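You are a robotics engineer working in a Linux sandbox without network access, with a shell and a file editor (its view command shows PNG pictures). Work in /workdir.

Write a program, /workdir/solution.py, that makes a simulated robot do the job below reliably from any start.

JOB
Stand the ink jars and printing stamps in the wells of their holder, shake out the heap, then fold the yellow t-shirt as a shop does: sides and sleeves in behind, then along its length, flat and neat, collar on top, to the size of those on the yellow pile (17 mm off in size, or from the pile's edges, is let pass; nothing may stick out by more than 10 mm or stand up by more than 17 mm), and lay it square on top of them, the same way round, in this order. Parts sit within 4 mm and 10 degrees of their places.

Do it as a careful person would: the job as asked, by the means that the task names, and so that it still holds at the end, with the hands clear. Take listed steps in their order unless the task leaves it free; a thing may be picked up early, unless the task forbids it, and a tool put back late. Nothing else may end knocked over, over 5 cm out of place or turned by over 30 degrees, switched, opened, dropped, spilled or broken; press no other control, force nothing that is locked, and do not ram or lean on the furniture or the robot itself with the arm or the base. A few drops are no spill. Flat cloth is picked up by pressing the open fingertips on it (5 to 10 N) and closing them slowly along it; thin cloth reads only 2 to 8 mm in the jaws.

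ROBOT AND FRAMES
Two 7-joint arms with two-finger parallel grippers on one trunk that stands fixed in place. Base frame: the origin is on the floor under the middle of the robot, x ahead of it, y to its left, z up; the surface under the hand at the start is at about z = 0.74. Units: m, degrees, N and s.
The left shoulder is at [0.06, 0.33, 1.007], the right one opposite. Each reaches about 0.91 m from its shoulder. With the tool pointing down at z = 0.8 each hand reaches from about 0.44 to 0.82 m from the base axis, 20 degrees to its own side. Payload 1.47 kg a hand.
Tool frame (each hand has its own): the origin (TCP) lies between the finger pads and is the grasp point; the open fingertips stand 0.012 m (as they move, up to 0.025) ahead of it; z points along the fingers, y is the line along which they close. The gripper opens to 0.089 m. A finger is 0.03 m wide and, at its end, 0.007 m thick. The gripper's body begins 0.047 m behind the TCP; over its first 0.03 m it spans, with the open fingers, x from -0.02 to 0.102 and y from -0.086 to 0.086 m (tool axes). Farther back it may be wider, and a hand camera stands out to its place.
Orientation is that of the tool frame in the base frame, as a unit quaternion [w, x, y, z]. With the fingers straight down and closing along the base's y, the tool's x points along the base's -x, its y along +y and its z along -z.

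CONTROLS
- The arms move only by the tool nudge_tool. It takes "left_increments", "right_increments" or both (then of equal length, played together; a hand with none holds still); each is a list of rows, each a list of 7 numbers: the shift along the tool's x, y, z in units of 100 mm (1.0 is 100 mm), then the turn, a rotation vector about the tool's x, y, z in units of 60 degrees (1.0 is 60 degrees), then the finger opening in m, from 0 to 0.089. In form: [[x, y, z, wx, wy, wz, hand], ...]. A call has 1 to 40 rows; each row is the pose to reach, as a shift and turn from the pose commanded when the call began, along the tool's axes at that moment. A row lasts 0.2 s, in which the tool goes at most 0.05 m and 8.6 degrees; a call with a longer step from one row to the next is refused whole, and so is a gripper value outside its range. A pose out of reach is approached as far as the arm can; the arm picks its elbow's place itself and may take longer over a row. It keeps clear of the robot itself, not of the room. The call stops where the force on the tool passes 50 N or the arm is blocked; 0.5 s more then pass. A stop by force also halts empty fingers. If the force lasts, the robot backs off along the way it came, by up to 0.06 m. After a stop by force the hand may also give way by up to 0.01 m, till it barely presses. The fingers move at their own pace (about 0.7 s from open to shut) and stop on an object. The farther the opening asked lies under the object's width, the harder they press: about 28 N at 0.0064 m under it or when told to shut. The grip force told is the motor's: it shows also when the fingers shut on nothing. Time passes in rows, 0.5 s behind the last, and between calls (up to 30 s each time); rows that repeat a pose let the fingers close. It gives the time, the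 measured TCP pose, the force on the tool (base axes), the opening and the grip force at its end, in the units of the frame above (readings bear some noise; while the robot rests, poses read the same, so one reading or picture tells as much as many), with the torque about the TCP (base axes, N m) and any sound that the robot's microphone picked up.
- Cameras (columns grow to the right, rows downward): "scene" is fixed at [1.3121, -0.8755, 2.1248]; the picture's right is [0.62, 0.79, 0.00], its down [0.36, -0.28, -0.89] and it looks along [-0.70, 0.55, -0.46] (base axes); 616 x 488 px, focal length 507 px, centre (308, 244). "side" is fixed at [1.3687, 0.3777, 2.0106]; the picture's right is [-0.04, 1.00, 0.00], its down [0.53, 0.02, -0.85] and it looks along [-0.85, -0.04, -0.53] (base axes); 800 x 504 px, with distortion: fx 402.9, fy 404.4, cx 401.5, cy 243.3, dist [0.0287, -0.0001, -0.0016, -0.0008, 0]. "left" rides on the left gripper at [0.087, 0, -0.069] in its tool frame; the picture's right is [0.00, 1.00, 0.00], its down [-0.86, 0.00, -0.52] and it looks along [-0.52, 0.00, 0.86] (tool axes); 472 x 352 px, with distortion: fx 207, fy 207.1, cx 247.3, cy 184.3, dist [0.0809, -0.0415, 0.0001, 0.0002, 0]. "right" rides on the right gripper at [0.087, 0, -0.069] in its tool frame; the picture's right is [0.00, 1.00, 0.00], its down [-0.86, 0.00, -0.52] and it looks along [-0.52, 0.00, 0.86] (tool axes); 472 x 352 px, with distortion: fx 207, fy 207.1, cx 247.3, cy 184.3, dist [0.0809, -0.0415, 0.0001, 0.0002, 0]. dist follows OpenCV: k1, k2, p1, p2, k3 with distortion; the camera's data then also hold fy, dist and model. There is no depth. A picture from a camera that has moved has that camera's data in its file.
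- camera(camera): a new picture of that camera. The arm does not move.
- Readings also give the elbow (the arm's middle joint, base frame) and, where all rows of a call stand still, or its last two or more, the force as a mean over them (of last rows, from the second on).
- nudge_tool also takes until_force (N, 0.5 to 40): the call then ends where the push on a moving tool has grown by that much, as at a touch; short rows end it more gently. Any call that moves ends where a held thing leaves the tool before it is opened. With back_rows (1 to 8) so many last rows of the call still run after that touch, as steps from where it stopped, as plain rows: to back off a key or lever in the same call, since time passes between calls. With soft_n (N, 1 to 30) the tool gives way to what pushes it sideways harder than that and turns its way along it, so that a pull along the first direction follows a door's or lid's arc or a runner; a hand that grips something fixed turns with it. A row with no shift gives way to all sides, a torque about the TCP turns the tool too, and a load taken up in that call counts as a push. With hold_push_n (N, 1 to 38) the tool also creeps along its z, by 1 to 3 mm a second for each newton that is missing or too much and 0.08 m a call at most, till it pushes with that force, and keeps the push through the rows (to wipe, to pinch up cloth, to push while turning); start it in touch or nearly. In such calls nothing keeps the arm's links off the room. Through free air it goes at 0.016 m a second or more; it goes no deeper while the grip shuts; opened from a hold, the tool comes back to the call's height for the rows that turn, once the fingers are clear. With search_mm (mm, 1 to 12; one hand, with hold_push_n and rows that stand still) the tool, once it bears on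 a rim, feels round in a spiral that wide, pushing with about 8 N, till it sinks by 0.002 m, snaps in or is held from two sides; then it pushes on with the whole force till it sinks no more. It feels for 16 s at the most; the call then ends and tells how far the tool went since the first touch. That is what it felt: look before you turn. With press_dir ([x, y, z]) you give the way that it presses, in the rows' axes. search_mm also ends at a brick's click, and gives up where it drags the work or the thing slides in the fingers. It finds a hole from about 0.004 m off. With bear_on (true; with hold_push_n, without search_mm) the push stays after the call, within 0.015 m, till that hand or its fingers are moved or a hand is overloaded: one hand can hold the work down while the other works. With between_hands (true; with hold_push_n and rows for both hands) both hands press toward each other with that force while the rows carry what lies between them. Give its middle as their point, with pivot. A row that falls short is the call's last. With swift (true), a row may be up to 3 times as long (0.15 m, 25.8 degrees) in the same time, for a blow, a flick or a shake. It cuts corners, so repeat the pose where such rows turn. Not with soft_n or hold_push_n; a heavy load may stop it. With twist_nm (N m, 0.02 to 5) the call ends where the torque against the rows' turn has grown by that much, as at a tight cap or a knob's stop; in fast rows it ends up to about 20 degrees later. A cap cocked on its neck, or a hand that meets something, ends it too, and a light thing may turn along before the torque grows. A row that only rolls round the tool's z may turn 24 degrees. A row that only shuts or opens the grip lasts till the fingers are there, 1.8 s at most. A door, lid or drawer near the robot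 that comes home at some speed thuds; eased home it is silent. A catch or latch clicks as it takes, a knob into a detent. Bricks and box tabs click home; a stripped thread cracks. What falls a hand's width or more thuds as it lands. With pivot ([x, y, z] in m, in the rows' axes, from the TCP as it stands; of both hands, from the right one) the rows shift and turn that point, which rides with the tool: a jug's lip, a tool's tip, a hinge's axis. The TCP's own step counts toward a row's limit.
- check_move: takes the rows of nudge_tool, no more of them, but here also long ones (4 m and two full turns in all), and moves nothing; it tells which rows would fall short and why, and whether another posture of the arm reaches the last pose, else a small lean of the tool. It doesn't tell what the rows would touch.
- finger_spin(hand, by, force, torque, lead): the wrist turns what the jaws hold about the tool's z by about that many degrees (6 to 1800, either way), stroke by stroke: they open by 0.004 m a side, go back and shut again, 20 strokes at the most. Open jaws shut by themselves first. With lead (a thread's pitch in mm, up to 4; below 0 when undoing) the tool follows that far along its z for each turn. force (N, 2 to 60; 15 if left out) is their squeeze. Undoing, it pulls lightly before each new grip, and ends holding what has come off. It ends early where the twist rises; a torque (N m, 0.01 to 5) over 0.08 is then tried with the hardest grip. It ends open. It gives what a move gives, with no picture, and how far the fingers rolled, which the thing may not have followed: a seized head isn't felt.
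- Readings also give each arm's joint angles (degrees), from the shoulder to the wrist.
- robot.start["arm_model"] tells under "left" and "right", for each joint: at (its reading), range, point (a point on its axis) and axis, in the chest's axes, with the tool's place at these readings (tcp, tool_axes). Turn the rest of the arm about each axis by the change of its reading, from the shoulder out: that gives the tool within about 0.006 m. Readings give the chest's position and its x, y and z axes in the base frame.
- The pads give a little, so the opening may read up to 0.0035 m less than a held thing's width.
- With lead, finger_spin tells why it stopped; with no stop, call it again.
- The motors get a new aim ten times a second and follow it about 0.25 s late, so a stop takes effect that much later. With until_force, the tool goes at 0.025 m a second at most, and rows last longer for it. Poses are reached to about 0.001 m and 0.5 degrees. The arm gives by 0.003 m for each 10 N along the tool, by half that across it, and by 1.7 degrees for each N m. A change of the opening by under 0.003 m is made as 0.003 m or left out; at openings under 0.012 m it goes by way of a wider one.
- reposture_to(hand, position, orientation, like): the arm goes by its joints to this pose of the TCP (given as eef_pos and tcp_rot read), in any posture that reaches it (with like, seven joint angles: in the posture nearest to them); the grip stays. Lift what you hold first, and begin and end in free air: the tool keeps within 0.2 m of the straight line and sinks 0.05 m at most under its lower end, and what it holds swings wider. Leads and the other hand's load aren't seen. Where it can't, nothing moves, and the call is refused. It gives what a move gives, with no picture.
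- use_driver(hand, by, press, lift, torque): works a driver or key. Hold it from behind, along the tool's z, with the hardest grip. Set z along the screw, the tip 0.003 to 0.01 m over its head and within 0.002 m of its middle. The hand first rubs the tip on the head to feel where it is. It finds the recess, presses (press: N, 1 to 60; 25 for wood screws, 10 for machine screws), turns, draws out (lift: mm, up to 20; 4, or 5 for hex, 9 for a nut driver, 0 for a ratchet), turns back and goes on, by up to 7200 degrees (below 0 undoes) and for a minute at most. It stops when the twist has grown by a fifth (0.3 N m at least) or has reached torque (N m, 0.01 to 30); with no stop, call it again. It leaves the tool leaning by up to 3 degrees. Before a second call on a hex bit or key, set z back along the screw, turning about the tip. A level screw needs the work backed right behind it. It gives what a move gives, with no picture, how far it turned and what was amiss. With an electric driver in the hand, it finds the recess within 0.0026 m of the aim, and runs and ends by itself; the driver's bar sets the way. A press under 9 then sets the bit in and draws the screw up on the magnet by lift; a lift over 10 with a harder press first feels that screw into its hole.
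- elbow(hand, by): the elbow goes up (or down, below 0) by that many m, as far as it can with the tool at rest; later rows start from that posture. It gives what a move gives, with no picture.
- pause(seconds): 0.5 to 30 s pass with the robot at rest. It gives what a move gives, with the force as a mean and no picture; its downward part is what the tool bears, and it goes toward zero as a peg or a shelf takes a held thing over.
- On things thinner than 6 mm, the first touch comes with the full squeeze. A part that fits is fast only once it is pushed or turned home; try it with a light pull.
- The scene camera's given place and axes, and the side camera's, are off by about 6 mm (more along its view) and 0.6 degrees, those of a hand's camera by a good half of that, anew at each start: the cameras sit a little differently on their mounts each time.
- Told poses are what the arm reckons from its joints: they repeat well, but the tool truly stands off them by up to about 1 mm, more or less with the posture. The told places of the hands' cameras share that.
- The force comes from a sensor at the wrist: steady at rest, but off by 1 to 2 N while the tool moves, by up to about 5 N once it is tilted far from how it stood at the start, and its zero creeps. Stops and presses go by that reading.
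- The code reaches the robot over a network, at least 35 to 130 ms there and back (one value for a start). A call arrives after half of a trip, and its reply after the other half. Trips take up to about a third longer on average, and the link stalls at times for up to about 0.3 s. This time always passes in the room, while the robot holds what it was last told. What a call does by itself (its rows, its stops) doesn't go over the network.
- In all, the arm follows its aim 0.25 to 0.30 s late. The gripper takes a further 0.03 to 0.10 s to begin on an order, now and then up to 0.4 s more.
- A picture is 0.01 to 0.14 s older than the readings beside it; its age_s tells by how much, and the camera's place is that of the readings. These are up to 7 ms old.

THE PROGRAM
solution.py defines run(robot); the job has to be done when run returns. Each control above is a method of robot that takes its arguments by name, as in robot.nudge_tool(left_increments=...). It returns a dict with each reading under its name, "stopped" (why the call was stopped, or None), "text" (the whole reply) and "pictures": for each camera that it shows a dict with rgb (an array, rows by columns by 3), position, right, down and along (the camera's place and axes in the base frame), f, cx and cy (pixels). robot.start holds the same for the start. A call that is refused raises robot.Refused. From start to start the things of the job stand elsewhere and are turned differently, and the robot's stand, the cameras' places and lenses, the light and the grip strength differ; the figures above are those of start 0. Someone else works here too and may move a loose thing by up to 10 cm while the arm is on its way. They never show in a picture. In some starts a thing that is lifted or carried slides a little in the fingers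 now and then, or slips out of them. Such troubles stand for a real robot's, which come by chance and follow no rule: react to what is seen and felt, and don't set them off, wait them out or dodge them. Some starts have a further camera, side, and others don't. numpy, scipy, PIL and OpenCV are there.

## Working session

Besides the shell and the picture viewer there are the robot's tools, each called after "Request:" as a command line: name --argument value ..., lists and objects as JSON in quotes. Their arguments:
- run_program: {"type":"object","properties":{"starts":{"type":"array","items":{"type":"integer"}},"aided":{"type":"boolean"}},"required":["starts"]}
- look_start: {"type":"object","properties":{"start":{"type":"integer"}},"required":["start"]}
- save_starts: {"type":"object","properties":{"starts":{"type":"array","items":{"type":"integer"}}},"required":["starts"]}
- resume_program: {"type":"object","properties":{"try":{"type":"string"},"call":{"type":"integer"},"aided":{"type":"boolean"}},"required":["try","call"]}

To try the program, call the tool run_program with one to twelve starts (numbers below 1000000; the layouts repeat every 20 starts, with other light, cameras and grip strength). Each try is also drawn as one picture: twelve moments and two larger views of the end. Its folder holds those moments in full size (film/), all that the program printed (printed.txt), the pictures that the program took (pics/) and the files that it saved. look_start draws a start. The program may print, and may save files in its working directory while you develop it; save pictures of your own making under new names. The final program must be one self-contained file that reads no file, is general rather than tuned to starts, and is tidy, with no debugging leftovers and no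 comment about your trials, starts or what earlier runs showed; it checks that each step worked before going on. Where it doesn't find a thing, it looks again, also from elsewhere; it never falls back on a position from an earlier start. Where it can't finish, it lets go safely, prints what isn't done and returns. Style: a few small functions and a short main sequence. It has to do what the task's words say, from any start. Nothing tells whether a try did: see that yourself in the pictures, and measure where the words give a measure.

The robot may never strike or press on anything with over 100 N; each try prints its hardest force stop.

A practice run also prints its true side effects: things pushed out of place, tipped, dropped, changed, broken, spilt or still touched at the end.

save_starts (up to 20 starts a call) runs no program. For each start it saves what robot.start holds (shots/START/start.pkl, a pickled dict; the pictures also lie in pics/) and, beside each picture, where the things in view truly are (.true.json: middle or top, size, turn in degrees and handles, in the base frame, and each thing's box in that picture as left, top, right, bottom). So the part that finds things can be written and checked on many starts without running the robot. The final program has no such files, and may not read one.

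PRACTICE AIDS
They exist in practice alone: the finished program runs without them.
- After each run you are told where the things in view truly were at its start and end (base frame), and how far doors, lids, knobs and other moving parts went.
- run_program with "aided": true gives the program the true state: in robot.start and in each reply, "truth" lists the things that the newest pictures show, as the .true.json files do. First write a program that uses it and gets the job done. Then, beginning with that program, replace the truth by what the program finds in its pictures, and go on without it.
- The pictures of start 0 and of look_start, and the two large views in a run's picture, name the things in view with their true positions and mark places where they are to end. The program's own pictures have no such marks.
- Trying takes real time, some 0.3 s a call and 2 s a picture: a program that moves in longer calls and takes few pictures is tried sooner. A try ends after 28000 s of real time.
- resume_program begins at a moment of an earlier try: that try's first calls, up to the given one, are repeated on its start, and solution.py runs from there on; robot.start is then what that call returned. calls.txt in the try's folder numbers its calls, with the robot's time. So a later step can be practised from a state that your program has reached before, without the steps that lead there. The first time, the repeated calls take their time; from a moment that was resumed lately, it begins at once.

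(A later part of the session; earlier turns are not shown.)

Request:
run_program --starts '[2,4,7,8,9,10,0,1,3,5,6,11]' --aided true

```text
start 2: the program ran to its end; ended at 60 s after 25 calls; force stops 0; side effects: printed tee is still touched; picture: runs/008_start2/film.png
truly, at the start (base frame, m): fabric ink jar middle [0.315, 0.128, 0.775], turned -90.0 degrees; fabric ink jar middle [0.383, 0.14, 0.775], turned -90.0 degrees; fabric ink jar middle [0.451, 0.128, 0.775], turned -90.0 degrees; printing stamp middle [0.516, 0.133, 0.767], turned -90.0 degrees; printing stamp middle [0.572, 0.133, 0.767], turned -90.0 degrees; yellow t-shirt middle [0.317, -0.151, 0.772], its own corners (two of the hem, then the upper outer ends) [[0.396, -0.147, 0.741], [0.324, -0.156, 0.741], [0.268, -0.053, 0.741], [0.372, -0.228, 0.741]], the middle of its top edge [0.233, -0.129, 0.745], 21% lying open; ink holder middle [0.44, 0.246, 0.757], turned -90.0 degrees; ink board middle [0.44, 0.188, 0.748], turned -90.0 degrees
truly, at the end (base frame, m): fabric ink jar middle [0.315, 0.128, 0.775], turned -90.0 degrees; fabric ink jar middle [0.383, 0.14, 0.775], turned -90.0 degrees; fabric ink jar middle [0.451, 0.128, 0.775], turned -90.0 degrees; printing stamp middle [0.516, 0.133, 0.767], turned -90.0 degrees; printing stamp middle [0.572, 0.133, 0.767], turned -90.0 degrees; yellow t-shirt middle [0.58, -0.246, 0.746], its own corners (two of the hem, then the upper outer ends) [[0.759, -0.425, 0.745], [0.799, -0.117, 0.746], [0.511, -0.019, 0.758], [0.487, -0.413, 0.76]], the middle of its top edge [0.449, -0.223, 0.742], 83% lying open; type leaflet middle [0.909, 0.108, 0.873], turned -90.0 degrees; ink board middle [0.44, 0.188,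 0.748], turned -90.0 degrees
EXC Refused('row 7 steps farther than a row can; nothing moved')

start 4: the program ran to its end; ended at 63 s after 26 calls; force stops 0; side effects: printed tee is still touched; picture: runs/008_start4/film.png
truly, at the start (base frame, m): fabric ink jar middle [0.315, 0.128, 0.775], turned -90.0 degrees; fabric ink jar middle [0.383, 0.14, 0.775], turned -90.0 degrees; fabric ink jar middle [0.451, 0.128, 0.775], turned -90.0 degrees; printing stamp middle [0.516, 0.133, 0.767], turned -90.0 degrees; printing stamp middle [0.572, 0.133, 0.767], turned -90.0 degrees; yellow t-shirt middle [0.317, -0.151, 0.772], its own corners (two of the hem, then the upper outer ends) [[0.396, -0.147, 0.741], [0.324, -0.156, 0.741], [0.268, -0.053, 0.741], [0.372, -0.228, 0.741]], the middle of its top edge [0.233, -0.129, 0.745], 21% lying open; ink holder middle [0.44, 0.246, 0.757], turned -90.0 degrees; ink board middle [0.44, 0.188, 0.748], turned -90.0 degrees
truly, at the end (base frame, m): fabric ink jar middle [0.315, 0.128, 0.775], turned -90.0 degrees; fabric ink jar middle [0.383, 0.14, 0.775], turned -90.0 degrees; fabric ink jar middle [0.451, 0.128, 0.775], turned -90.0 degrees; printing stamp middle [0.516, 0.133, 0.767], turned -90.0 degrees; printing stamp middle [0.572, 0.133, 0.767], turned -90.0 degrees; yellow t-shirt middle [0.589, -0.262, 0.746], its own corners (two of the hem, then the upper outer ends) [[0.745, -0.435, 0.745], [0.776, -0.123, 0.753], [0.512, -0.035, 0.76], [0.5, -0.429, 0.762]], the middle of its top edge [0.448, -0.24, 0.742], 78% lying open; type leaflet middle [0.909, 0.108, 0.873], turned -90.0 degrees; ink board middle [0.44, 0.188, 0.748], turned -90.0 degrees
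EXC Refused('row 5 steps farther than a row can; nothing moved')

start 7: the program ran to its end; ended at 63 s after 25 calls; force stops 0; side effects: printed tee is still touched; picture: runs/008_start7/film.png
truly, at the start (base frame, m): fabric ink jar middle [0.315, 0.128, 0.775], turned -90.0 degrees; fabric ink jar middle [0.383, 0.14, 0.775], turned -90.0 degrees; fabric ink jar middle [0.451, 0.128, 0.775], turned -90.0 degrees; printing stamp middle [0.516, 0.133, 0.767], turned -90.0 degrees; printing stamp middle [0.572, 0.133, 0.767], turned -90.0 degrees; yellow t-shirt middle [0.317, -0.151, 0.772], its own corners (two of the hem, then the upper outer ends) [[0.396, -0.147, 0.741], [0.324, -0.156, 0.741], [0.268, -0.053, 0.741], [0.372, -0.228, 0.741]], the middle of its top edge [0.233, -0.129, 0.745], 21% lying open; ink holder middle [0.44, 0.246, 0.757], turned -90.0 degrees; ink board middle [0.44, 0.188, 0.748], turned -90.0 degrees
truly, at the end (base frame, m): fabric ink jar middle [0.315, 0.128, 0.775], turned -90.0 degrees; fabric ink jar middle [0.383, 0.14, 0.775], turned -90.0 degrees; fabric ink jar middle [0.451, 0.128, 0.775], turned -90.0 degrees; printing stamp middle [0.516, 0.133, 0.767], turned -90.0 degrees; printing stamp middle [0.572, 0.133, 0.767], turned -90.0 degrees; yellow t-shirt middle [0.616, -0.241, 0.745], its own corners (two of the hem, then the upper outer ends) [[0.741, -0.418, 0.745], [0.79, -0.106, 0.744], [0.554, -0.019, 0.761], [0.499, -0.434, 0.752]], the middle of its top edge [0.432, -0.209, 0.742], 79% lying open; type leaflet middle [0.909, 0.108, 0.873], turned -90.0 degrees; folded yellow t-shirt middle [0.449, -0.675, 0.75], turned -108.0 degrees; folded yellow t-shirt middle [0.451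, -0.678, 0.771], turned -106.0 degrees; ink board middle [0.44, 0.188, 0.748], turned -90.0 degrees
EXC Refused('row 7 steps farther than a row can; nothing moved')

start 8: the program ran to its end; ended at 88 s after 37 calls; force stops 0; side effects: printed tee is still touched; picture: runs/008_start8/film.png
truly, at the start (base frame, m): fabric ink jar middle [0.315, 0.128, 0.775], turned -90.0 degrees; fabric ink jar middle [0.383, 0.14, 0.775], turned -90.0 degrees; fabric ink jar middle [0.451, 0.128, 0.775], turned -90.0 degrees; printing stamp middle [0.516, 0.133, 0.767], turned -90.0 degrees; printing stamp middle [0.572, 0.133, 0.767], turned -90.0 degrees; yellow t-shirt middle [0.317, -0.151, 0.772], its own corners (two of the hem, then the upper outer ends) [[0.396, -0.147, 0.741], [0.324, -0.156, 0.741], [0.268, -0.053, 0.741], [0.372, -0.228, 0.741]], the middle of its top edge [0.233, -0.129, 0.745], 21% lying open; ink holder middle [0.44, 0.246, 0.757], turned -90.0 degrees; ink board middle [0.44, 0.188, 0.748], turned -90.0 degrees
truly, at the end (base frame, m): fabric ink jar middle [0.315, 0.128, 0.775], turned -90.0 degrees; fabric ink jar middle [0.383, 0.14, 0.775], turned -90.0 degrees; fabric ink jar middle [0.451, 0.128, 0.775], turned -90.0 degrees; printing stamp middle [0.516, 0.133, 0.767], turned -90.0 degrees; printing stamp middle [0.572, 0.133, 0.767], turned -90.0 degrees; yellow t-shirt middle [0.602, -0.235, 0.746], its own corners (two of the hem, then the upper outer ends) [[0.76, -0.404, 0.754], [0.792, -0.097, 0.751], [0.516, 0.001, 0.751], [0.504, -0.437, 0.751]], the middle of its top edge [0.458, -0.21, 0.742], 82% lying open; type leaflet middle [0.909, 0.108, 0.873], turned -90.0 degrees; folded yellow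 t-shirt middle [0.659, -0.695, 0.771], turned -69.0 degrees; folded yellow t-shirt middle [0.657, -0.69, 0.75], turned -72.0 degrees; ink board middle [0.44, 0.188, 0.748], turned -90.0 degrees
EXC Refused('row 5 steps farther than a row can; nothing moved')

start 9: the program ran to its end; ended at 91 s after 37 calls; force stops 0; side effects: printed tee is still touched; picture: runs/008_start9/film.png
truly, at the start (base frame, m): fabric ink jar middle [0.315, 0.128, 0.775], turned -90.0 degrees; fabric ink jar middle [0.383, 0.14, 0.775], turned -90.0 degrees; fabric ink jar middle [0.451, 0.128, 0.775], turned -90.0 degrees; printing stamp middle [0.516, 0.133, 0.767], turned -90.0 degrees; printing stamp middle [0.572, 0.133, 0.767], turned -90.0 degrees; yellow t-shirt middle [0.317, -0.151, 0.772], its own corners (two of the hem, then the upper outer ends) [[0.396, -0.147, 0.741], [0.324, -0.156, 0.741], [0.268, -0.053, 0.741], [0.372, -0.228, 0.741]], the middle of its top edge [0.233, -0.129, 0.745], 21% lying open; ink holder middle [0.44, 0.246, 0.757], turned -90.0 degrees; ink board middle [0.44, 0.188, 0.748], turned -90.0 degrees
truly, at the end (base frame, m): fabric ink jar middle [0.315, 0.128, 0.775], turned -90.0 degrees; fabric ink jar middle [0.383, 0.14, 0.775], turned -90.0 degrees; fabric ink jar middle [0.451, 0.128, 0.775], turned -90.0 degrees; printing stamp middle [0.516, 0.133, 0.767], turned -90.0 degrees; printing stamp middle [0.572, 0.133, 0.767], turned -90.0 degrees; yellow t-shirt middle [0.619, -0.276, 0.745], its own corners (two of the hem, then the upper outer ends) [[0.732, -0.459, 0.75], [0.796, -0.152, 0.753], [0.565, -0.038, 0.743], [0.471, -0.392, 0.747]], the middle of its top edge [0.448, -0.23, 0.742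], 75% lying open; folded yellow t-shirt middle [0.619, -0.654, 0.75], turned -111.0 degrees; folded yellow t-shirt middle [0.621, -0.659, 0.771], turned -109.0 degrees; type leaflet middle [0.909, 0.108, 0.873], turned -90.0 degrees
EXC Refused('row 7 steps farther than a row can; nothing moved')

start 10: the program ran to its end; ended at 107 s after 45 calls; force stops 0; side effects: printed tee is still touched; picture: runs/008_start10/film.png
truly, at the start (base frame, m): fabric ink jar middle [0.315, 0.128, 0.775], turned -90.0 degrees; fabric ink jar middle [0.383, 0.14, 0.775], turned -90.0 degrees; fabric ink jar middle [0.451, 0.128, 0.775], turned -90.0 degrees; printing stamp middle [0.516, 0.133, 0.767], turned -90.0 degrees; printing stamp middle [0.572, 0.133, 0.767], turned -90.0 degrees; yellow t-shirt middle [0.317, -0.151, 0.772], its own corners (two of the hem, then the upper outer ends) [[0.396, -0.147, 0.741], [0.324, -0.156, 0.741], [0.268, -0.053, 0.741], [0.372, -0.228, 0.741]], the middle of its top edge [0.233, -0.129, 0.745], 21% lying open; ink holder middle [0.44, 0.246, 0.757], turned -90.0 degrees; ink board middle [0.44, 0.188, 0.748], turned -90.0 degrees
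truly, at the end (base frame, m): fabric ink jar middle [0.315, 0.128, 0.775], turned -90.0 degrees; fabric ink jar middle [0.383, 0.14, 0.775], turned -90.0 degrees; fabric ink jar middle [0.451, 0.128, 0.775], turned -90.0 degrees; printing stamp middle [0.516, 0.133, 0.767], turned -90.0 degrees; printing stamp middle [0.572, 0.133, 0.767], turned -90.0 degrees; yellow t-shirt middle [0.415, -0.163, 0.752], its own corners (two of the hem, then the upper outer ends) [[0.654, -0.101, 0.753], [0.625, -0.249, 0.747], [0.307, -0.109, 0.761], [0.339, -0.019, 0.785]], the middle of its top edge [0.221, -0.178, 0.742], 63% lying open; ink board middle [0.44, 0.188, 0.748], turned -90.0 degrees; ink holder middle [0.44, 0.246, 0.757], turned -90.0 degrees; type leaflet middle [0.909, 0.108, 0.873], turned -90.0 degrees
EXC Trouble('an arm fell short of its goal')

start 0: the program ran to its end; ended at 107 s after 40 calls; force stops 0; side effects: none; picture: runs/008_start0/film.png
truly, at the start (base frame, m): fabric ink jar middle [0.315, 0.128, 0.775], turned -90.0 degrees; fabric ink jar middle [0.383, 0.14, 0.775], turned -90.0 degrees; fabric ink jar middle [0.451, 0.128, 0.775], turned -90.0 degrees; printing stamp middle [0.516, 0.133, 0.767], turned -90.0 degrees; printing stamp middle [0.572, 0.133, 0.767], turned -90.0 degrees; yellow t-shirt middle [0.323, -0.133, 0.772], its own corners (two of the hem, then the upper outer ends) [[0.244, -0.138, 0.741], [0.316, -0.129, 0.741], [0.372, -0.231, 0.741], [0.268, -0.056, 0.741]], the middle of its top edge [0.407, -0.155, 0.745], 21% lying open; ink holder middle [0.44, 0.246, 0.757], turned -90.0 degrees; ink board middle [0.44, 0.188, 0.748], turned -90.0 degrees
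truly, at the end (base frame, m): fabric ink jar middle [0.315, 0.128, 0.775], turned -90.0 degrees; fabric ink jar middle [0.383, 0.14, 0.775], turned -90.0 degrees; fabric ink jar middle [0.451, 0.128, 0.775], turned -90.0 degrees; printing stamp middle [0.516, 0.133, 0.767], turned -90.0 degrees; printing stamp middle [0.572, 0.133, 0.767], turned -90.0 degrees; yellow t-shirt middle [0.389, -0.17, 0.747], its own corners (two of the hem, then the upper outer ends) [[0.222, 0.003, 0.742], [0.183, -0.308, 0.742], [0.471, -0.409, 0.742], [0.49, 0.013, 0.754]], the middle of its top edge [0.374, -0.173, 0.742], 68% lying open; ink board middle [0.44, 0.188, 0.748], turned -90.0 degrees; ink holder middle [0.44, 0.246, 0.757], turned -90.0 degrees
EXC Trouble('an arm fell short of its goal')

start 1: the program ran to its end; ended at 50 s after 17 calls; force stops 0; side effects: none; picture: runs/008_start1/film.png
truly, at the start (base frame, m): fabric ink jar middle [0.315, 0.128, 0.775], turned -90.0 degrees; fabric ink jar middle [0.383, 0.14, 0.775], turned -90.0 degrees; fabric ink jar middle [0.451, 0.128, 0.775], turned -90.0 degrees; printing stamp middle [0.516, 0.133, 0.767], turned -90.0 degrees; printing stamp middle [0.572, 0.133, 0.767], turned -90.0 degrees; yellow t-shirt middle [0.323, -0.133, 0.772], its own corners (two of the hem, then the upper outer ends) [[0.244, -0.138, 0.741], [0.316, -0.129, 0.741], [0.372, -0.231, 0.741], [0.268, -0.056, 0.741]], the middle of its top edge [0.407, -0.155, 0.745], 21% lying open; ink holder middle [0.44, 0.246, 0.757], turned -90.0 degrees; ink board middle [0.44, 0.188, 0.748], turned -90.0 degrees
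truly, at the end (base frame, m): fabric ink jar middle [0.315, 0.128, 0.775], turned -90.0 degrees; fabric ink jar middle [0.383, 0.14, 0.775], turned -90.0 degrees; fabric ink jar middle [0.451, 0.128, 0.775], turned -90.0 degrees; printing stamp middle [0.516, 0.133, 0.767], turned -90.0 degrees; printing stamp middle [0.572, 0.133, 0.767], turned -90.0 degrees; yellow t-shirt middle [0.429, 0.001, 0.759], its own corners (two of the hem, then the upper outer ends) [[0.476, -0.079, 0.742], [0.436, 0.006, 0.741], [0.515, 0.07, 0.741], [0.245, 0.021, 0.741]], the middle of its top edge [0.433, 0.056, 0.747], 29% lying open; ink board middle [0.44, 0.188, 0.748], turned -90.0 degrees; ink holder middle [0.44, 0.246, 0.757], turned -90.0 degrees; type leaflet middle [0.909, 0.108, 0.873], turned -90.0 degrees
EXC Trouble('an arm fell short of its goal')

start 3: the program ran to its end; ended at 70 s after 20 calls; force stops 0; side effects: printed tee is still touched; picture: runs/008_start3/film.png
truly, at the start (base frame, m): fabric ink jar middle [0.315, 0.128, 0.775], turned -90.0 degrees; fabric ink jar middle [0.383, 0.14, 0.775], turned -90.0 degrees; fabric ink jar middle [0.451, 0.128, 0.775], turned -90.0 degrees; printing stamp middle [0.516, 0.133, 0.767], turned -90.0 degrees; printing stamp middle [0.572, 0.133, 0.767], turned -90.0 degrees; yellow t-shirt middle [0.323, -0.133, 0.772], its own corners (two of the hem, then the upper outer ends) [[0.244, -0.138, 0.741], [0.316, -0.129, 0.741], [0.372, -0.231, 0.741], [0.268, -0.056, 0.741]], the middle of its top edge [0.407, -0.155, 0.745], 21% lying open; ink board middle [0.44, 0.188, 0.748], turned -90.0 degrees; ink holder middle [0.44, 0.246, 0.757], turned -90.0 degrees
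truly, at the end (base frame, m): fabric ink jar middle [0.315, 0.128, 0.775], turned -90.0 degrees; fabric ink jar middle [0.383, 0.14, 0.775], turned -91.0 degrees; fabric ink jar middle [0.433, 0.143, 0.775], turned -100.0 degrees; printing stamp middle [0.516, 0.133, 0.767], turned -90.0 degrees; printing stamp middle [0.572, 0.133, 0.767], turned -90.0 degrees; yellow t-shirt middle [0.419, 0.018, 0.756], its own corners (two of the hem, then the upper outer ends) [[0.447, 0.04, 0.754], [0.489, -0.029, 0.741], [0.443, 0.052, 0.741], [0.247, 0.028, 0.741]], the middle of its top edge [0.442, 0.014, 0.754], 35% lying open; ink board middle [0.44, 0.188, 0.748], turned -90.0 degrees; ink holder middle [0.44, 0.246, 0.757], turned -90.0 degrees; bridge bar middle [0.505, 0.086, 0.351], turned -90.0 degrees
EXC Trouble('a pinch took no cloth')

start 5: the program ran to its end; ended at 83 s after 33 calls; force stops 0; side effects: printed tee is still touched; picture: runs/008_start5/film.png
truly, at the start (base frame, m): fabric ink jar middle [0.315, 0.128, 0.775], turned -90.0 degrees; fabric ink jar middle [0.383, 0.14, 0.775], turned -90.0 degrees; fabric ink jar middle [0.451, 0.128, 0.775], turned -90.0 degrees; printing stamp middle [0.516, 0.133, 0.767], turned -90.0 degrees; printing stamp middle [0.572, 0.133, 0.767], turned -90.0 degrees; yellow t-shirt middle [0.323, -0.133, 0.772], its own corners (two of the hem, then the upper outer ends) [[0.244, -0.138, 0.741], [0.316, -0.129, 0.741], [0.372, -0.231, 0.741], [0.268, -0.056, 0.741]], the middle of its top edge [0.407, -0.155, 0.745], 21% lying open; ink holder middle [0.44, 0.246, 0.757], turned -90.0 degrees; ink board middle [0.44, 0.188, 0.748], turned -90.0 degrees
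truly, at the end (base frame, m): fabric ink jar middle [0.315, 0.128, 0.775], turned -90.0 degrees; fabric ink jar middle [0.383, 0.14, 0.775], turned -90.0 degrees; fabric ink jar middle [0.451, 0.128, 0.775], turned -90.0 degrees; printing stamp middle [0.516, 0.133, 0.767], turned -90.0 degrees; printing stamp middle [0.572, 0.133, 0.767], turned -90.0 degrees; yellow t-shirt middle [0.461, -0.148, 0.8], its own corners (two of the hem, then the upper outer ends) [[0.253, -0.045, 0.818], [0.236, -0.202, 0.761], [0.532, -0.336, 0.748], [0.571, -0.083, 0.769]], the middle of its top edge [0.641, -0.154, 0.834], 52% lying open; ink board middle [0.44, 0.188, 0.748], turned -90.0 degrees; ink holder middle [0.44, 0.246, 0.757], turned -90.0 degrees; type leaflet middle [0.909, 0.108, 0.873], turned -90.0 degrees
EXC Trouble('an arm fell short of its goal')

start 6: the program ran to its end; ended at 92 s after 37 calls; force stops 0; side effects: printed tee is still touched; picture: runs/008_start6/film.png
truly, at the start (base frame, m): fabric ink jar middle [0.315, 0.128, 0.775], turned -90.0 degrees; fabric ink jar middle [0.383, 0.14, 0.775], turned -90.0 degrees; fabric ink jar middle [0.451, 0.128, 0.775], turned -90.0 degrees; printing stamp middle [0.516, 0.133, 0.767], turned -90.0 degrees; printing stamp middle [0.572, 0.133, 0.767], turned -90.0 degrees; yellow t-shirt middle [0.323, -0.133, 0.772], its own corners (two of the hem, then the upper outer ends) [[0.244, -0.138, 0.741], [0.316, -0.129, 0.741], [0.372, -0.231, 0.741], [0.268, -0.056, 0.741]], the middle of its top edge [0.407, -0.155, 0.745], 21% lying open; ink holder middle [0.44, 0.246, 0.757], turned -90.0 degrees; ink board middle [0.44, 0.188, 0.748], turned -90.0 degrees
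truly, at the end (base frame, m): fabric ink jar middle [0.315, 0.128, 0.775], turned -90.0 degrees; fabric ink jar middle [0.383, 0.14, 0.775], turned -90.0 degrees; fabric ink jar middle [0.451, 0.128, 0.775], turned -90.0 degrees; printing stamp middle [0.516, 0.133, 0.767], turned -90.0 degrees; printing stamp middle [0.572, 0.133, 0.767], turned -90.0 degrees; yellow t-shirt middle [0.471, -0.148, 0.802], its own corners (two of the hem, then the upper outer ends) [[0.264, -0.051, 0.848], [0.251, -0.2, 0.764], [0.58, -0.275, 0.76], [0.594, -0.102, 0.769]], the middle of its top edge [0.655, -0.178, 0.827], 51% lying open; ink board middle [0.44, 0.188, 0.748], turned -90.0 degrees; type leaflet middle [0.909, 0.108, 0.873], turned -90.0 degrees; ink holder middle [0.44, 0.246, 0.757], turned -90.0 degrees
EXC Trouble('an arm fell short of its goal')

start 11: the program ran to its end; ended at 102 s after 42 calls; force stops 0; side effects: none; picture: runs/008_start11/film.png
truly, at the start (base frame, m): fabric ink jar middle [0.315, 0.128, 0.775], turned -90.0 degrees; fabric ink jar middle [0.383, 0.14, 0.775], turned -90.0 degrees; fabric ink jar middle [0.451, 0.128, 0.775], turned -90.0 degrees; printing stamp middle [0.516, 0.133, 0.767], turned -90.0 degrees; printing stamp middle [0.572, 0.133, 0.767], turned -90.0 degrees; yellow t-shirt middle [0.323, -0.133, 0.772], its own corners (two of the hem, then the upper outer ends) [[0.244, -0.138, 0.741], [0.316, -0.129, 0.741], [0.372, -0.231, 0.741], [0.268, -0.056, 0.741]], the middle of its top edge [0.407, -0.155, 0.745], 21% lying open; ink holder middle [0.44, 0.246, 0.757], turned -90.0 degrees; ink board middle [0.44, 0.188, 0.748], turned -90.0 degrees
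truly, at the end (base frame, m): fabric ink jar middle [0.315, 0.128, 0.775], turned -90.0 degrees; fabric ink jar middle [0.383, 0.14, 0.775], turned -90.0 degrees; fabric ink jar middle [0.451, 0.128, 0.775], turned -90.0 degrees; printing stamp middle [0.516, 0.133, 0.767], turned -90.0 degrees; printing stamp middle [0.572, 0.133, 0.767], turned -90.0 degrees; yellow t-shirt middle [0.374, -0.178, 0.745], its own corners (two of the hem, then the upper outer ends) [[0.19, -0.016, 0.755], [0.168, -0.305, 0.747], [0.449, -0.413, 0.751], [0.478, 0.009, 0.753]], the middle of its top edge [0.562, -0.199, 0.742], 83% lying open; ink board middle [0.44, 0.188, 0.748], turned -90.0 degrees; ink holder middle [0.44, 0.246, 0.757], turned -90.0 degrees; type leaflet middle [0.909, 0.108, 0.873], turned -90.0 degrees
EXC Trouble('an arm fell short of its goal')
```

```bash
cd /workdir; for n in 2 7 9 10 0 1 3 5 6 11; do echo "== $n"; grep -v '^  \[' runs/008_start$n/log.txt | grep -v '^ \|^SNAP\|Traceback' | tr '\n' ';' | cut -c1-420; echo; grep '^  \[' runs/008_start$n/log.txt | tail -1 | cut -c1-260; done; PAT='shot_00[3-7]*' X='(0.12,0.86)' Y='(-0.54,0.12)' K=2 python dev/omont.py v/m.png 0.72 runs/008_start{2,4,7,8,9,10,0,1,3,5,6,11}
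```

```text
== 2
taut 0.394;A misfit 0.0010 course 176 width 0.317 print 0.092;fold 0.282;Refused: row 7 steps farther than a row can; nothing moved;;

  [24 160s t=59.9 ] L[0.765,-0.12,0.769] g0.0035 F[0.5,-0.5,-0.9] q[34,72,-1,60,8,-1,-68] R[0.758,-0.398,0.77] g0.0055 F[-0.1,0.1,0.6] q[-23,64,33,58,-34,64,103]
== 7
taut 0.425;A misfit 0.0010 course 174 width 0.319 print 0.091;fold 0.283;Refused: row 7 steps farther than a row can; nothing moved;;

  [24 139s t=63.0 ] L[0.757,-0.118,0.771] g0.0045 F[0.1,0.2,2.5] q[42,71,-14,58,35,12,-86] R[0.743,-0.397,0.771] g0.0036 F[0.2,0.1,2.4] q[-14,58,14,62,-14,61,-84]
== 9
taut 0.37;A misfit 0.0027 course 173 width 0.293 print 0.147;taut 0.403;A2 misfit 0.0010 course 171 width 0.314 print 0.142;fold 0.282;Refused: row 7 steps farther than a row can; nothing moved;;

  [36 83s t=90.6 ] L[0.763,-0.155,0.767] g0.0029 F[1.0,0.4,3.3] q[35,80,0,51,2,-10,-67] R[0.739,-0.427,0.77] g0.0036 F[0.6,-0.2,3.9] q[-11,58,5,62,-5,61,-87]
== 10
taut 0.445;A misfit 0.0010 course 178 width 0.321 print 0.133;B misfit 0.0007 course 174 width 0.321 print 0.148;shoulder 0.37;F [ 0.63863761 -0.20883661] 172.87493146796035;second [[0.107, 0.022], [0.17, 0.303]];<run_path>.Trouble: an arm fell short of its goal;;

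  [45 15s t=106.5 ] L[0.353,-0.046,0.832] g0.0056 F[0.2,-0.2,-0.1] q[68,13,-16,125,6,42,41] R[0.628,-0.108,0.782] g0.0025 F[-0.6,0.2,-0.2] q[-128,-48,141,90,34,55,9]
== 0
taut 0.421;A misfit 0.0015 course -178 width 0.322 print 0.032;taut 0.418;A2 misfit 0.0010 course -4 width 0.324 print 0.081;fold 0.289;B misfit 0.0012 course -6 width 0.321 print 0.099;shoulder 0.272;<run_path>.Trouble: an arm fell short of its goal;;

  [40 5s t=107.1 ] L[0.248,-0.013,0.9] g0.0325 F[0.0,0.0,-0.1] q[49,-10,12,139,3,51,54] R[0.469,-0.1,0.912] g0.0388 F[-0.4,0.3,-0.1] q[-69,-43,86,121,47,68,1]
== 1
taut 0.45;A misfit 0.0078 course 166 width 0.135 print 0.059;<run_path>.Trouble: an arm fell short of its goal;;

  [17 5s t=50.0 ] L[0.258,0.006,0.881] g0.03 F[-0.1,-0.4,0.0] q[59,-10,0,143,0,48,-41] R[0.474,0.076,0.874] g0.03 F[-0.5,0.5,-0.4] q[-106,-31,145,97,20,59,-44]
== 3
taut 0.455;A misfit 0.0039 course 170 width 0.176 print 0.175;<run_path>.Trouble: a pinch took no cloth;;

  [20 248s t=69.8 ] L[0.43,0.098,0.771] g0.0 F[-0.3,-0.2,11.4] q[34,14,-2,136,1,29,-69] R[0.256,-0.022,0.768] g0.004 F[-0.1,0.1,2.6] q[-43,-22,106,148,43,32,-53]
== 5
taut 0.391;A misfit 0.0022 course -176 width 0.306 print 0.043;B misfit 0.0014 course -13 width 0.302 print 0.169;shoulder 0.369;<run_path>.Trouble: an arm fell short of its goal;;

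  [33 19s t=83.3 ] L[0.27,-0.065,0.894] g0.0036 F[0.0,0.3,-1.1] q[48,1,14,129,0,50,50] R[0.61,-0.134,0.928] g0.004 F[0.1,-0.5,-0.1] q[-113,-41,115,90,39,74,8]
== 6
taut 0.426;A misfit 0.0014 course -179 width 0.319 print 0.058;B misfit 0.0011 course -11 width 0.318 print 0.132;shoulder 0.39;<run_path>.Trouble: an arm fell short of its goal;;

  [37 17s t=91.6 ] L[0.279,-0.068,0.915] g0.0037 F[0.0,-0.1,0.1] q[45,1,16,125,0,54,50] R[0.628,-0.132,0.928] g0.0044 F[0.2,-0.3,-0.5] q[-120,-41,122,84,35,74,10]
== 11
taut 0.403;A misfit 0.0017 course -176 width 0.319 print 0.064;taut 0.405;A2 misfit 0.0011 course -3 width 0.318 print 0.142;fold 0.3;B misfit 0.0022 course -6 width 0.318 print 0.133;shoulder 0.341;<run_path>.Trouble: an arm fell short of its goal;;

  [42 5s t=101.8 ] L[0.239,-0.022,0.898] g0.0333 F[-0.1,0.0,0.0] q[54,-9,9,138,1,51,57] R[0.524,-0.113,0.913] g0.0396 F[0.5,0.1,0.0] q[-84,-42,96,112,45,67,-1]
```

View /workdir/v/m.png

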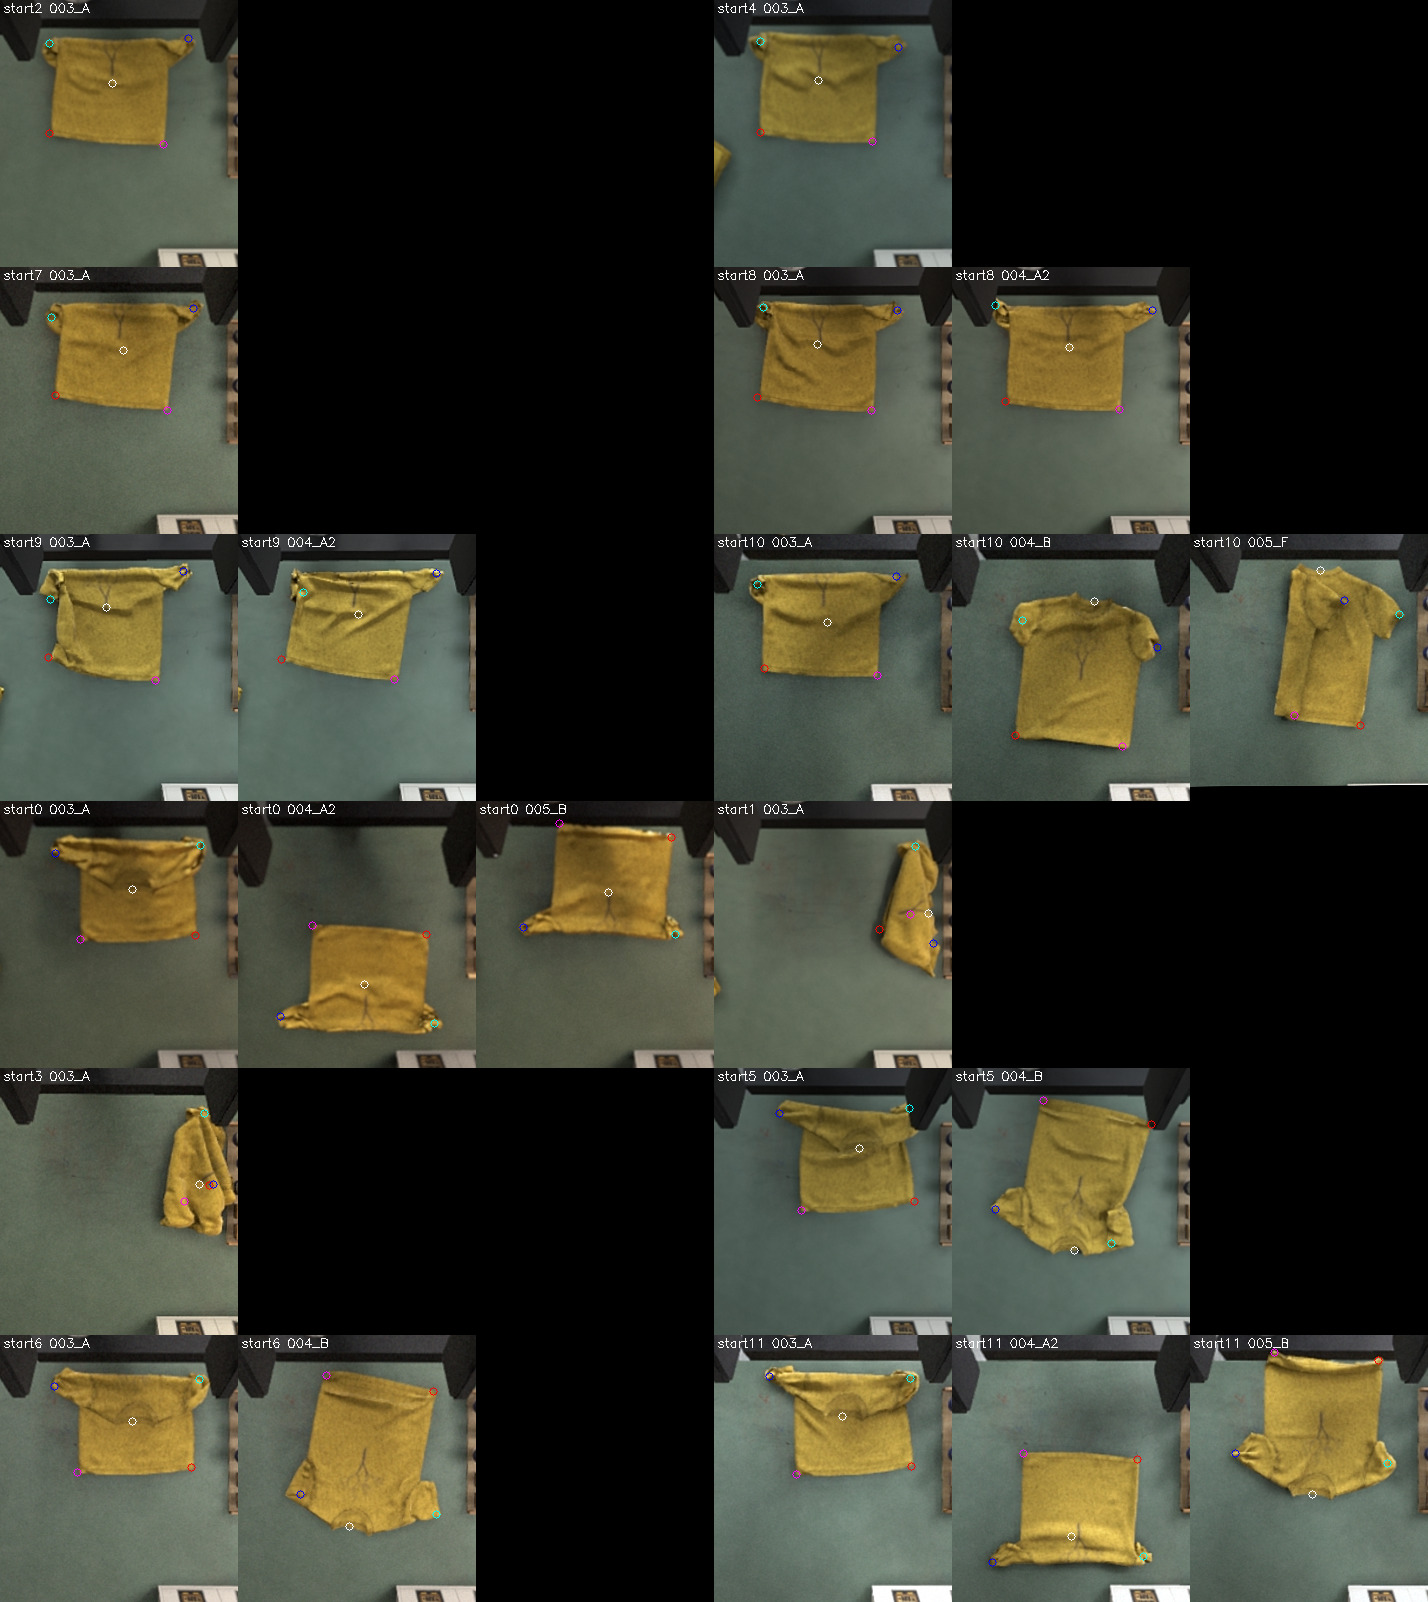

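```bash
cd /workdir; cut -c1-230 runs/008_start10/log.txt | sed -e 's/stopped in row//; s/the force on the tool changed by as much//' | sed -n 3,62p | grep -v '^  *[a-zA-Z^~]'; grep '^  \[' runs/008_start1/log.txt | sed -n 3,12p | sed -e 's/ q\[[^]]*\]//g' | cut -c1-200
```

```text
  [3 2s t=9.4 ] L[0.38,0.26,1.032] g0.0887 F[0.0,-0.1,0.1] q[27,-30,-12,134,-6,76,18] R[0.324,-0.139,1.076] g0.0887 F[0.0,-0.4,0.0] q[0,-57,32,144,18,66,20]
SNAP 2 heap call 4 0.851
  [5 6s t=13.0 ] L[0.264,-0.061,0.806] g0.036 F[0.0,0.1,0.1] q[42,11,20,134,-6,36,68] R[0.375,-0.231,0.806] g0.0357 F[-0.5,-0.3,-0.2] q[-4,-9,22,157,6,32,-15]
  [6 21s t=15.2 ] L[0.265,-0.062,0.77] g0.036 F[0.5,-0.1,2.0] q[43,16,18,134,-10,31,71] R[0.375,-0.231,0.77] g0.0357 F[-0.2,-0.1,1.9] q[-5,-1,22,158,2,23,-12]
  [7 11s t=16.0 ] L[0.264,-0.062,0.769] g0.036 F[0.7,0.4,4.3] q[43,16,18,135,-10,30,71] R[0.375,-0.231,0.769] g0.0357 F[-0.4,-0.3,4.2] q[-5,-1,22,158,2,23,-12]
  [8 9s t=16.8 ] L[0.265,-0.062,0.768] g0.0363 F[0.0,0.2,5.6] q[43,17,18,134,-10,30,71] R[0.375,-0.231,0.769] g0.0357 F[-0.5,0.3,6.0] q[-5,-1,22,158,2,23,-12]
  [9 98s t=23.8 ] L[0.264,-0.064,0.769] g0.004 F[-0.1,-1.0,5.2] q[43,17,18,134,-10,30,71] R[0.376,-0.23,0.77] g0.0047 F[-1.0,1.6,6.5] q[-5,-1,22,158,2,23,-12]
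  [10 44s t=27.2 ] L[0.41,-0.094,1.144] g0.0037 F[-0.1,-0.3,-0.1] q[36,11,14,76,3,86,140] R[0.41,-0.302,1.145] g0.0037 F[0.0,0.1,-0.7] q[5,-23,-5,110,7,92,-89]
  [11 53s t=33.0  22 (right hand): the force on the tool changed by as mu] L[0.411,0.026,1.146] g0.0019 F[-0.1,-1.1,0.0] q[30,-2,10,90,2,90,130] R[0.41,-0.424,1.145] g0.0025 F[0.0,1.0,-0.4] q[0,-20,-13,107,-2,93,-102
taut 0.445
  [12 28s t=35.3 ] L[0.41,0.022,1.111] g0.0019 F[0.1,-1.1,-0.3] q[30,-2,11,95,0,86,132] R[0.41,-0.422,1.11] g0.0025 F[0.1,1.0,-0.1] q[1,-22,-12,115,-5,87,-100]
  [13 61s t=41.4 ] L[0.245,0.02,0.774] g0.0019 F[0.2,-0.7,0.2] q[39,3,20,152,-3,25,152] R[0.25,-0.424,0.775] g0.0025 F[0.4,0.8,1.0] q[-9,-22,-22,173,-14,36,-107]
  [14 15s t=43.0 ] L[0.223,0.021,0.823] g0.0301 F[0.3,0.0,0.0] q[41,-8,22,153,5,35,149] R[0.228,-0.424,0.826] g0.0301 F[0.3,0.4,-0.5] q[-13,-41,-20,173,-16,56,-107]
  [15 5s t=46.8 ] L[0.381,0.261,1.043] g0.0301 F[-0.2,-0.2,-0.1] q[47,-34,-26,131,-14,80,27] R[0.415,-0.212,1.247] g0.0883 F[-0.2,-0.5,-0.7] q[-33,-41,30,107,22,84,-2]
SNAP 3 A call 16 0.784
A misfit 0.0010 course 178 width 0.321 print 0.133
  [17 5s t=50.6 ] L[0.493,-0.112,0.802] g0.0267 F[0.3,-0.2,0.6] q[58,40,-16,89,13,53,-54] R[0.482,-0.383,0.801] g0.0279 F[0.1,0.3,0.0] q[-124,-19,118,136,27,38,65]
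  [18 6s t=51.8 ] L[0.493,-0.11,0.767] g0.0267 F[-0.1,-0.2,3.2] q[59,44,-16,90,15,49,-56] R[0.484,-0.384,0.768] g0.0279 F[-0.5,0.7,1.4] q[-131,-24,126,136,36,35,59]
  [19 6s t=52.5 ] L[0.493,-0.111,0.767] g0.0267 F[-0.4,0.3,3.9] q[59,44,-16,90,15,49,-56] R[0.484,-0.384,0.768] g0.0279 F[-1.3,0.7,4.9] q[-131,-25,126,136,36,35,59]
  [20 6s t=53.4 ] L[0.493,-0.11,0.767] g0.0267 F[-0.1,0.0,4.9] q[59,44,-16,90,15,49,-56] R[0.484,-0.384,0.768] g0.0279 F[-1.5,0.0,7.2] q[-131,-25,126,136,36,35,59]
  [21 5s t=54.1 ] L[0.493,-0.111,0.767] g0.0273 F[-1.0,1.0,6.8] q[59,44,-16,90,15,49,-56] R[0.484,-0.384,0.768] g0.0279 F[-1.5,-0.1,7.1] q[-131,-25,126,136,36,35,59]
  [22 13s t=55.5 ] L[0.483,-0.111,0.767] g0.0043 F[1.5,0.2,5.6] q[59,42,-16,92,15,47,-55] R[0.474,-0.384,0.768] g0.0047 F[1.3,-0.4,5.9] q[-129,-23,125,138,36,33,58]
  [23 30s t=58.8 ] L[0.496,-0.053,1.203] g0.0028 F[-0.3,-0.2,0.0] q[54,19,-19,57,7,93,-58] R[0.472,-0.324,1.203] g0.0031 F[0.6,0.0,-0.4] q[-115,13,127,85,-11,103,106]
  [24 59s t=65.5 ] L[0.688,-0.074,0.776] g0.0028 F[-0.4,0.1,0.7] q[42,62,-16,58,19,49,-72] R[0.666,-0.343,0.775] g0.0037 F[-0.2,0.4,-0.3] q[-35,50,44,91,-40,56,118]
  [25 15s t=67.3 ] L[0.717,-0.076,0.831] g0.0301 F[-0.3,0.1,1.0] q[40,59,-16,58,18,45,-73] R[0.698,-0.345,0.824] g0.0301 F[0.5,0.3,-0.6] q[-32,51,45,80,-38,64,114]
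  [26 4s t=71.1 ] L[0.38,0.26,1.043] g0.0301 F[-0.1,-0.1,-0.4] q[46,-34,-26,132,-14,80,26] R[0.454,-0.211,1.246] g0.0887 F[-0.3,-0.3,-0.7] q[-97,35,145,101,-38,90,44]
SNAP 4 B call 27 0.777
B misfit 0.0007 course 174 width 0.321 print 0.148
shoulder 0.37
  [28 4s t=74.7 ] L[0.342,-0.074,0.8] g0.0329 F[0.1,-0.1,0.1] q[64,19,-9,123,4,39,46] R[0.689,-0.113,0.8] g0.0341 F[-0.4,0.0,-0.3] q[-8,59,46,70,-42,67,45]
  [29 11s t=76.7 ] L[0.34,-0.075,0.768] g0.0329 F[-0.1,0.2,1.5] q[63,23,-8,123,5,34,45] R[0.689,-0.113,0.768] g0.0341 F[-0.1,0.2,1.0] q[-8,62,46,70,-44,65,46]
  [30 7s t=77.5 ] L[0.34,-0.076,0.767] g0.0329 F[-0.5,0.7,3.8] q[63,23,-8,123,6,34,46] R[0.689,-0.112,0.767] g0.0341 F[-0.8,-0.1,3.4] q[-8,62,46,70,-44,64,46]
  [31 11s t=78.2 ] L[0.34,-0.076,0.767] g0.0332 F[-0.1,0.6,5.8] q[63,23,-8,123,6,34,45] R[0.69,-0.112,0.767] g0.0341 F[-1.4,-0.5,4.9] q[-8,62,46,70,-44,64,46]
  [32 24s t=79.9 ] L[0.34,-0.081,0.767] g0.0053 F[-0.3,1.0,5.7] q[63,24,-8,122,6,34,46] R[0.689,-0.117,0.767] g0.0056 F[0.1,1.2,3.5] q[-9,62,46,71,-44,64,46]
  [33 41s t=82.5 ] L[0.268,-0.078,1.141] g0.0047 F[0.4,-0.2,-0.9] q[66,-2,-3,91,0,91,55] R[0.612,-0.128,1.144] g0.0037 F[0.1,0.6,-0.5] q[-12,32,56,57,-28,98,41]
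  [34 32s t=84.3 ] L[0.268,-0.079,1.111] g0.0047 F[0.0,-0.1,-0.3] q[64,-3,-1,97,0,86,55] R[0.615,-0.128,1.11] g0.0031 F[0.0,0.6,-0.2] q[-11,35,55,57,-29,99,42]
  [35 111s t=90.2 ] L[0.246,-0.242,0.774] g0.0053 F[0.0,-0.1,0.4] q[74,39,-3,95,2,47,62] R[0.59,-0.289,0.775] g0.0031 F[0.0,0.8,1.4] q[-41,40,50,112,-41,48,40]
  [36 19s t=92.6 ] L[0.244,-0.254,0.824] g0.0295 F[0.1,-0.1,0.0] q[75,36,-3,90,2,54,63] R[0.589,-0.301,0.824] g0.0295 F[-0.2,0.1,-0.4] q[-46,35,55,112,-36,53,36]
  [37 5s t=96.2 ] L[0.38,0.262,1.042] g0.0295 F[0.1,0.4,-0.3] q[50,-35,-29,132,-16,80,28] R[0.395,-0.17,1.186] g0.0883 F[0.9,-0.2,-0.2] q[-109,39,158,118,-33,83,51]
SNAP 5 F call 38 0.764
F [ 0.63863761 -0.20883661] 172.87493146796035
second [[0.107, 0.022], [0.17, 0.303]]
  [39 4s t=100.1 ] L[0.362,0.011,0.8] g0.0264 F[0.1,-0.1,0.1] q[62,11,-16,135,5,34,36] R[0.632,-0.087,0.801] g0.0267 F[0.2,0.2,0.1] q[-128,-48,141,87,34,58,11]
  [40 7s t=101.3 ] L[0.361,0.011,0.768] g0.0264 F[0.5,0.0,1.1] q[64,16,-17,135,10,30,32] R[0.632,-0.086,0.769] g0.0267 F[0.1,0.3,1.7] q[-129,-50,143,87,34,55,11]
  [41 9s t=102.1 ] L[0.361,0.011,0.767] g0.0267 F[0.0,0.5,3.5] q[64,16,-17,135,10,30,32] R[0.632,-0.086,0.769] g0.0267 F[-1.2,0.0,4.8] q[-129,-50,143,87,34,55,11]
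  [42 9s t=102.9 ] L[0.361,0.011,0.767] g0.0267 F[-0.8,1.4,6.6] q[64,16,-17,135,10,30,32] R[0.632,-0.086,0.769] g0.0267 F[-1.1,-0.3,4.8] q[-129,-50,143,87,34,55,11]
  [43 9s t=103.7 ] L[0.361,0.011,0.767] g0.0267 F[-0.8,1.4,6.5] q[64,16,-17,135,10,30,32] R[0.632,-0.086,0.769] g0.0267 F[-1.6,-0.3,6.5] q[-129,-50,143,86,35,55,11]
  [44 14s t=105.1 ] L[0.36,-0.0,0.767] g0.0056 F[-0.1,1.6,6.1] q[65,17,-16,134,10,30,33] R[0.631,-0.096,0.768] g0.0047 F[-0.8,1.4,6.5] q[-129,-50,143,89,35,54,9]
  [45 15s t=106.5 ] L[0.353,-0.046,0.832] g0.0056 F[0.2,-0.2,-0.1] q[68,13,-16,125,6,42,41] R[0.628,-0.108,0.782] g0.0025 F[-0.6,0.2,-0.2] q[-128,-48,141,90,34,55,9]
Traceback (most recent call last):
```

```bash
cd /workdir; PAT='shot_00[2-7]*' X='(0.17,0.75)' Y='(-0.5,0.1)' python dev/omont.py v/m.png 1.6 runs/008_start10 runs/008_start6
```

```text
(no output)
```

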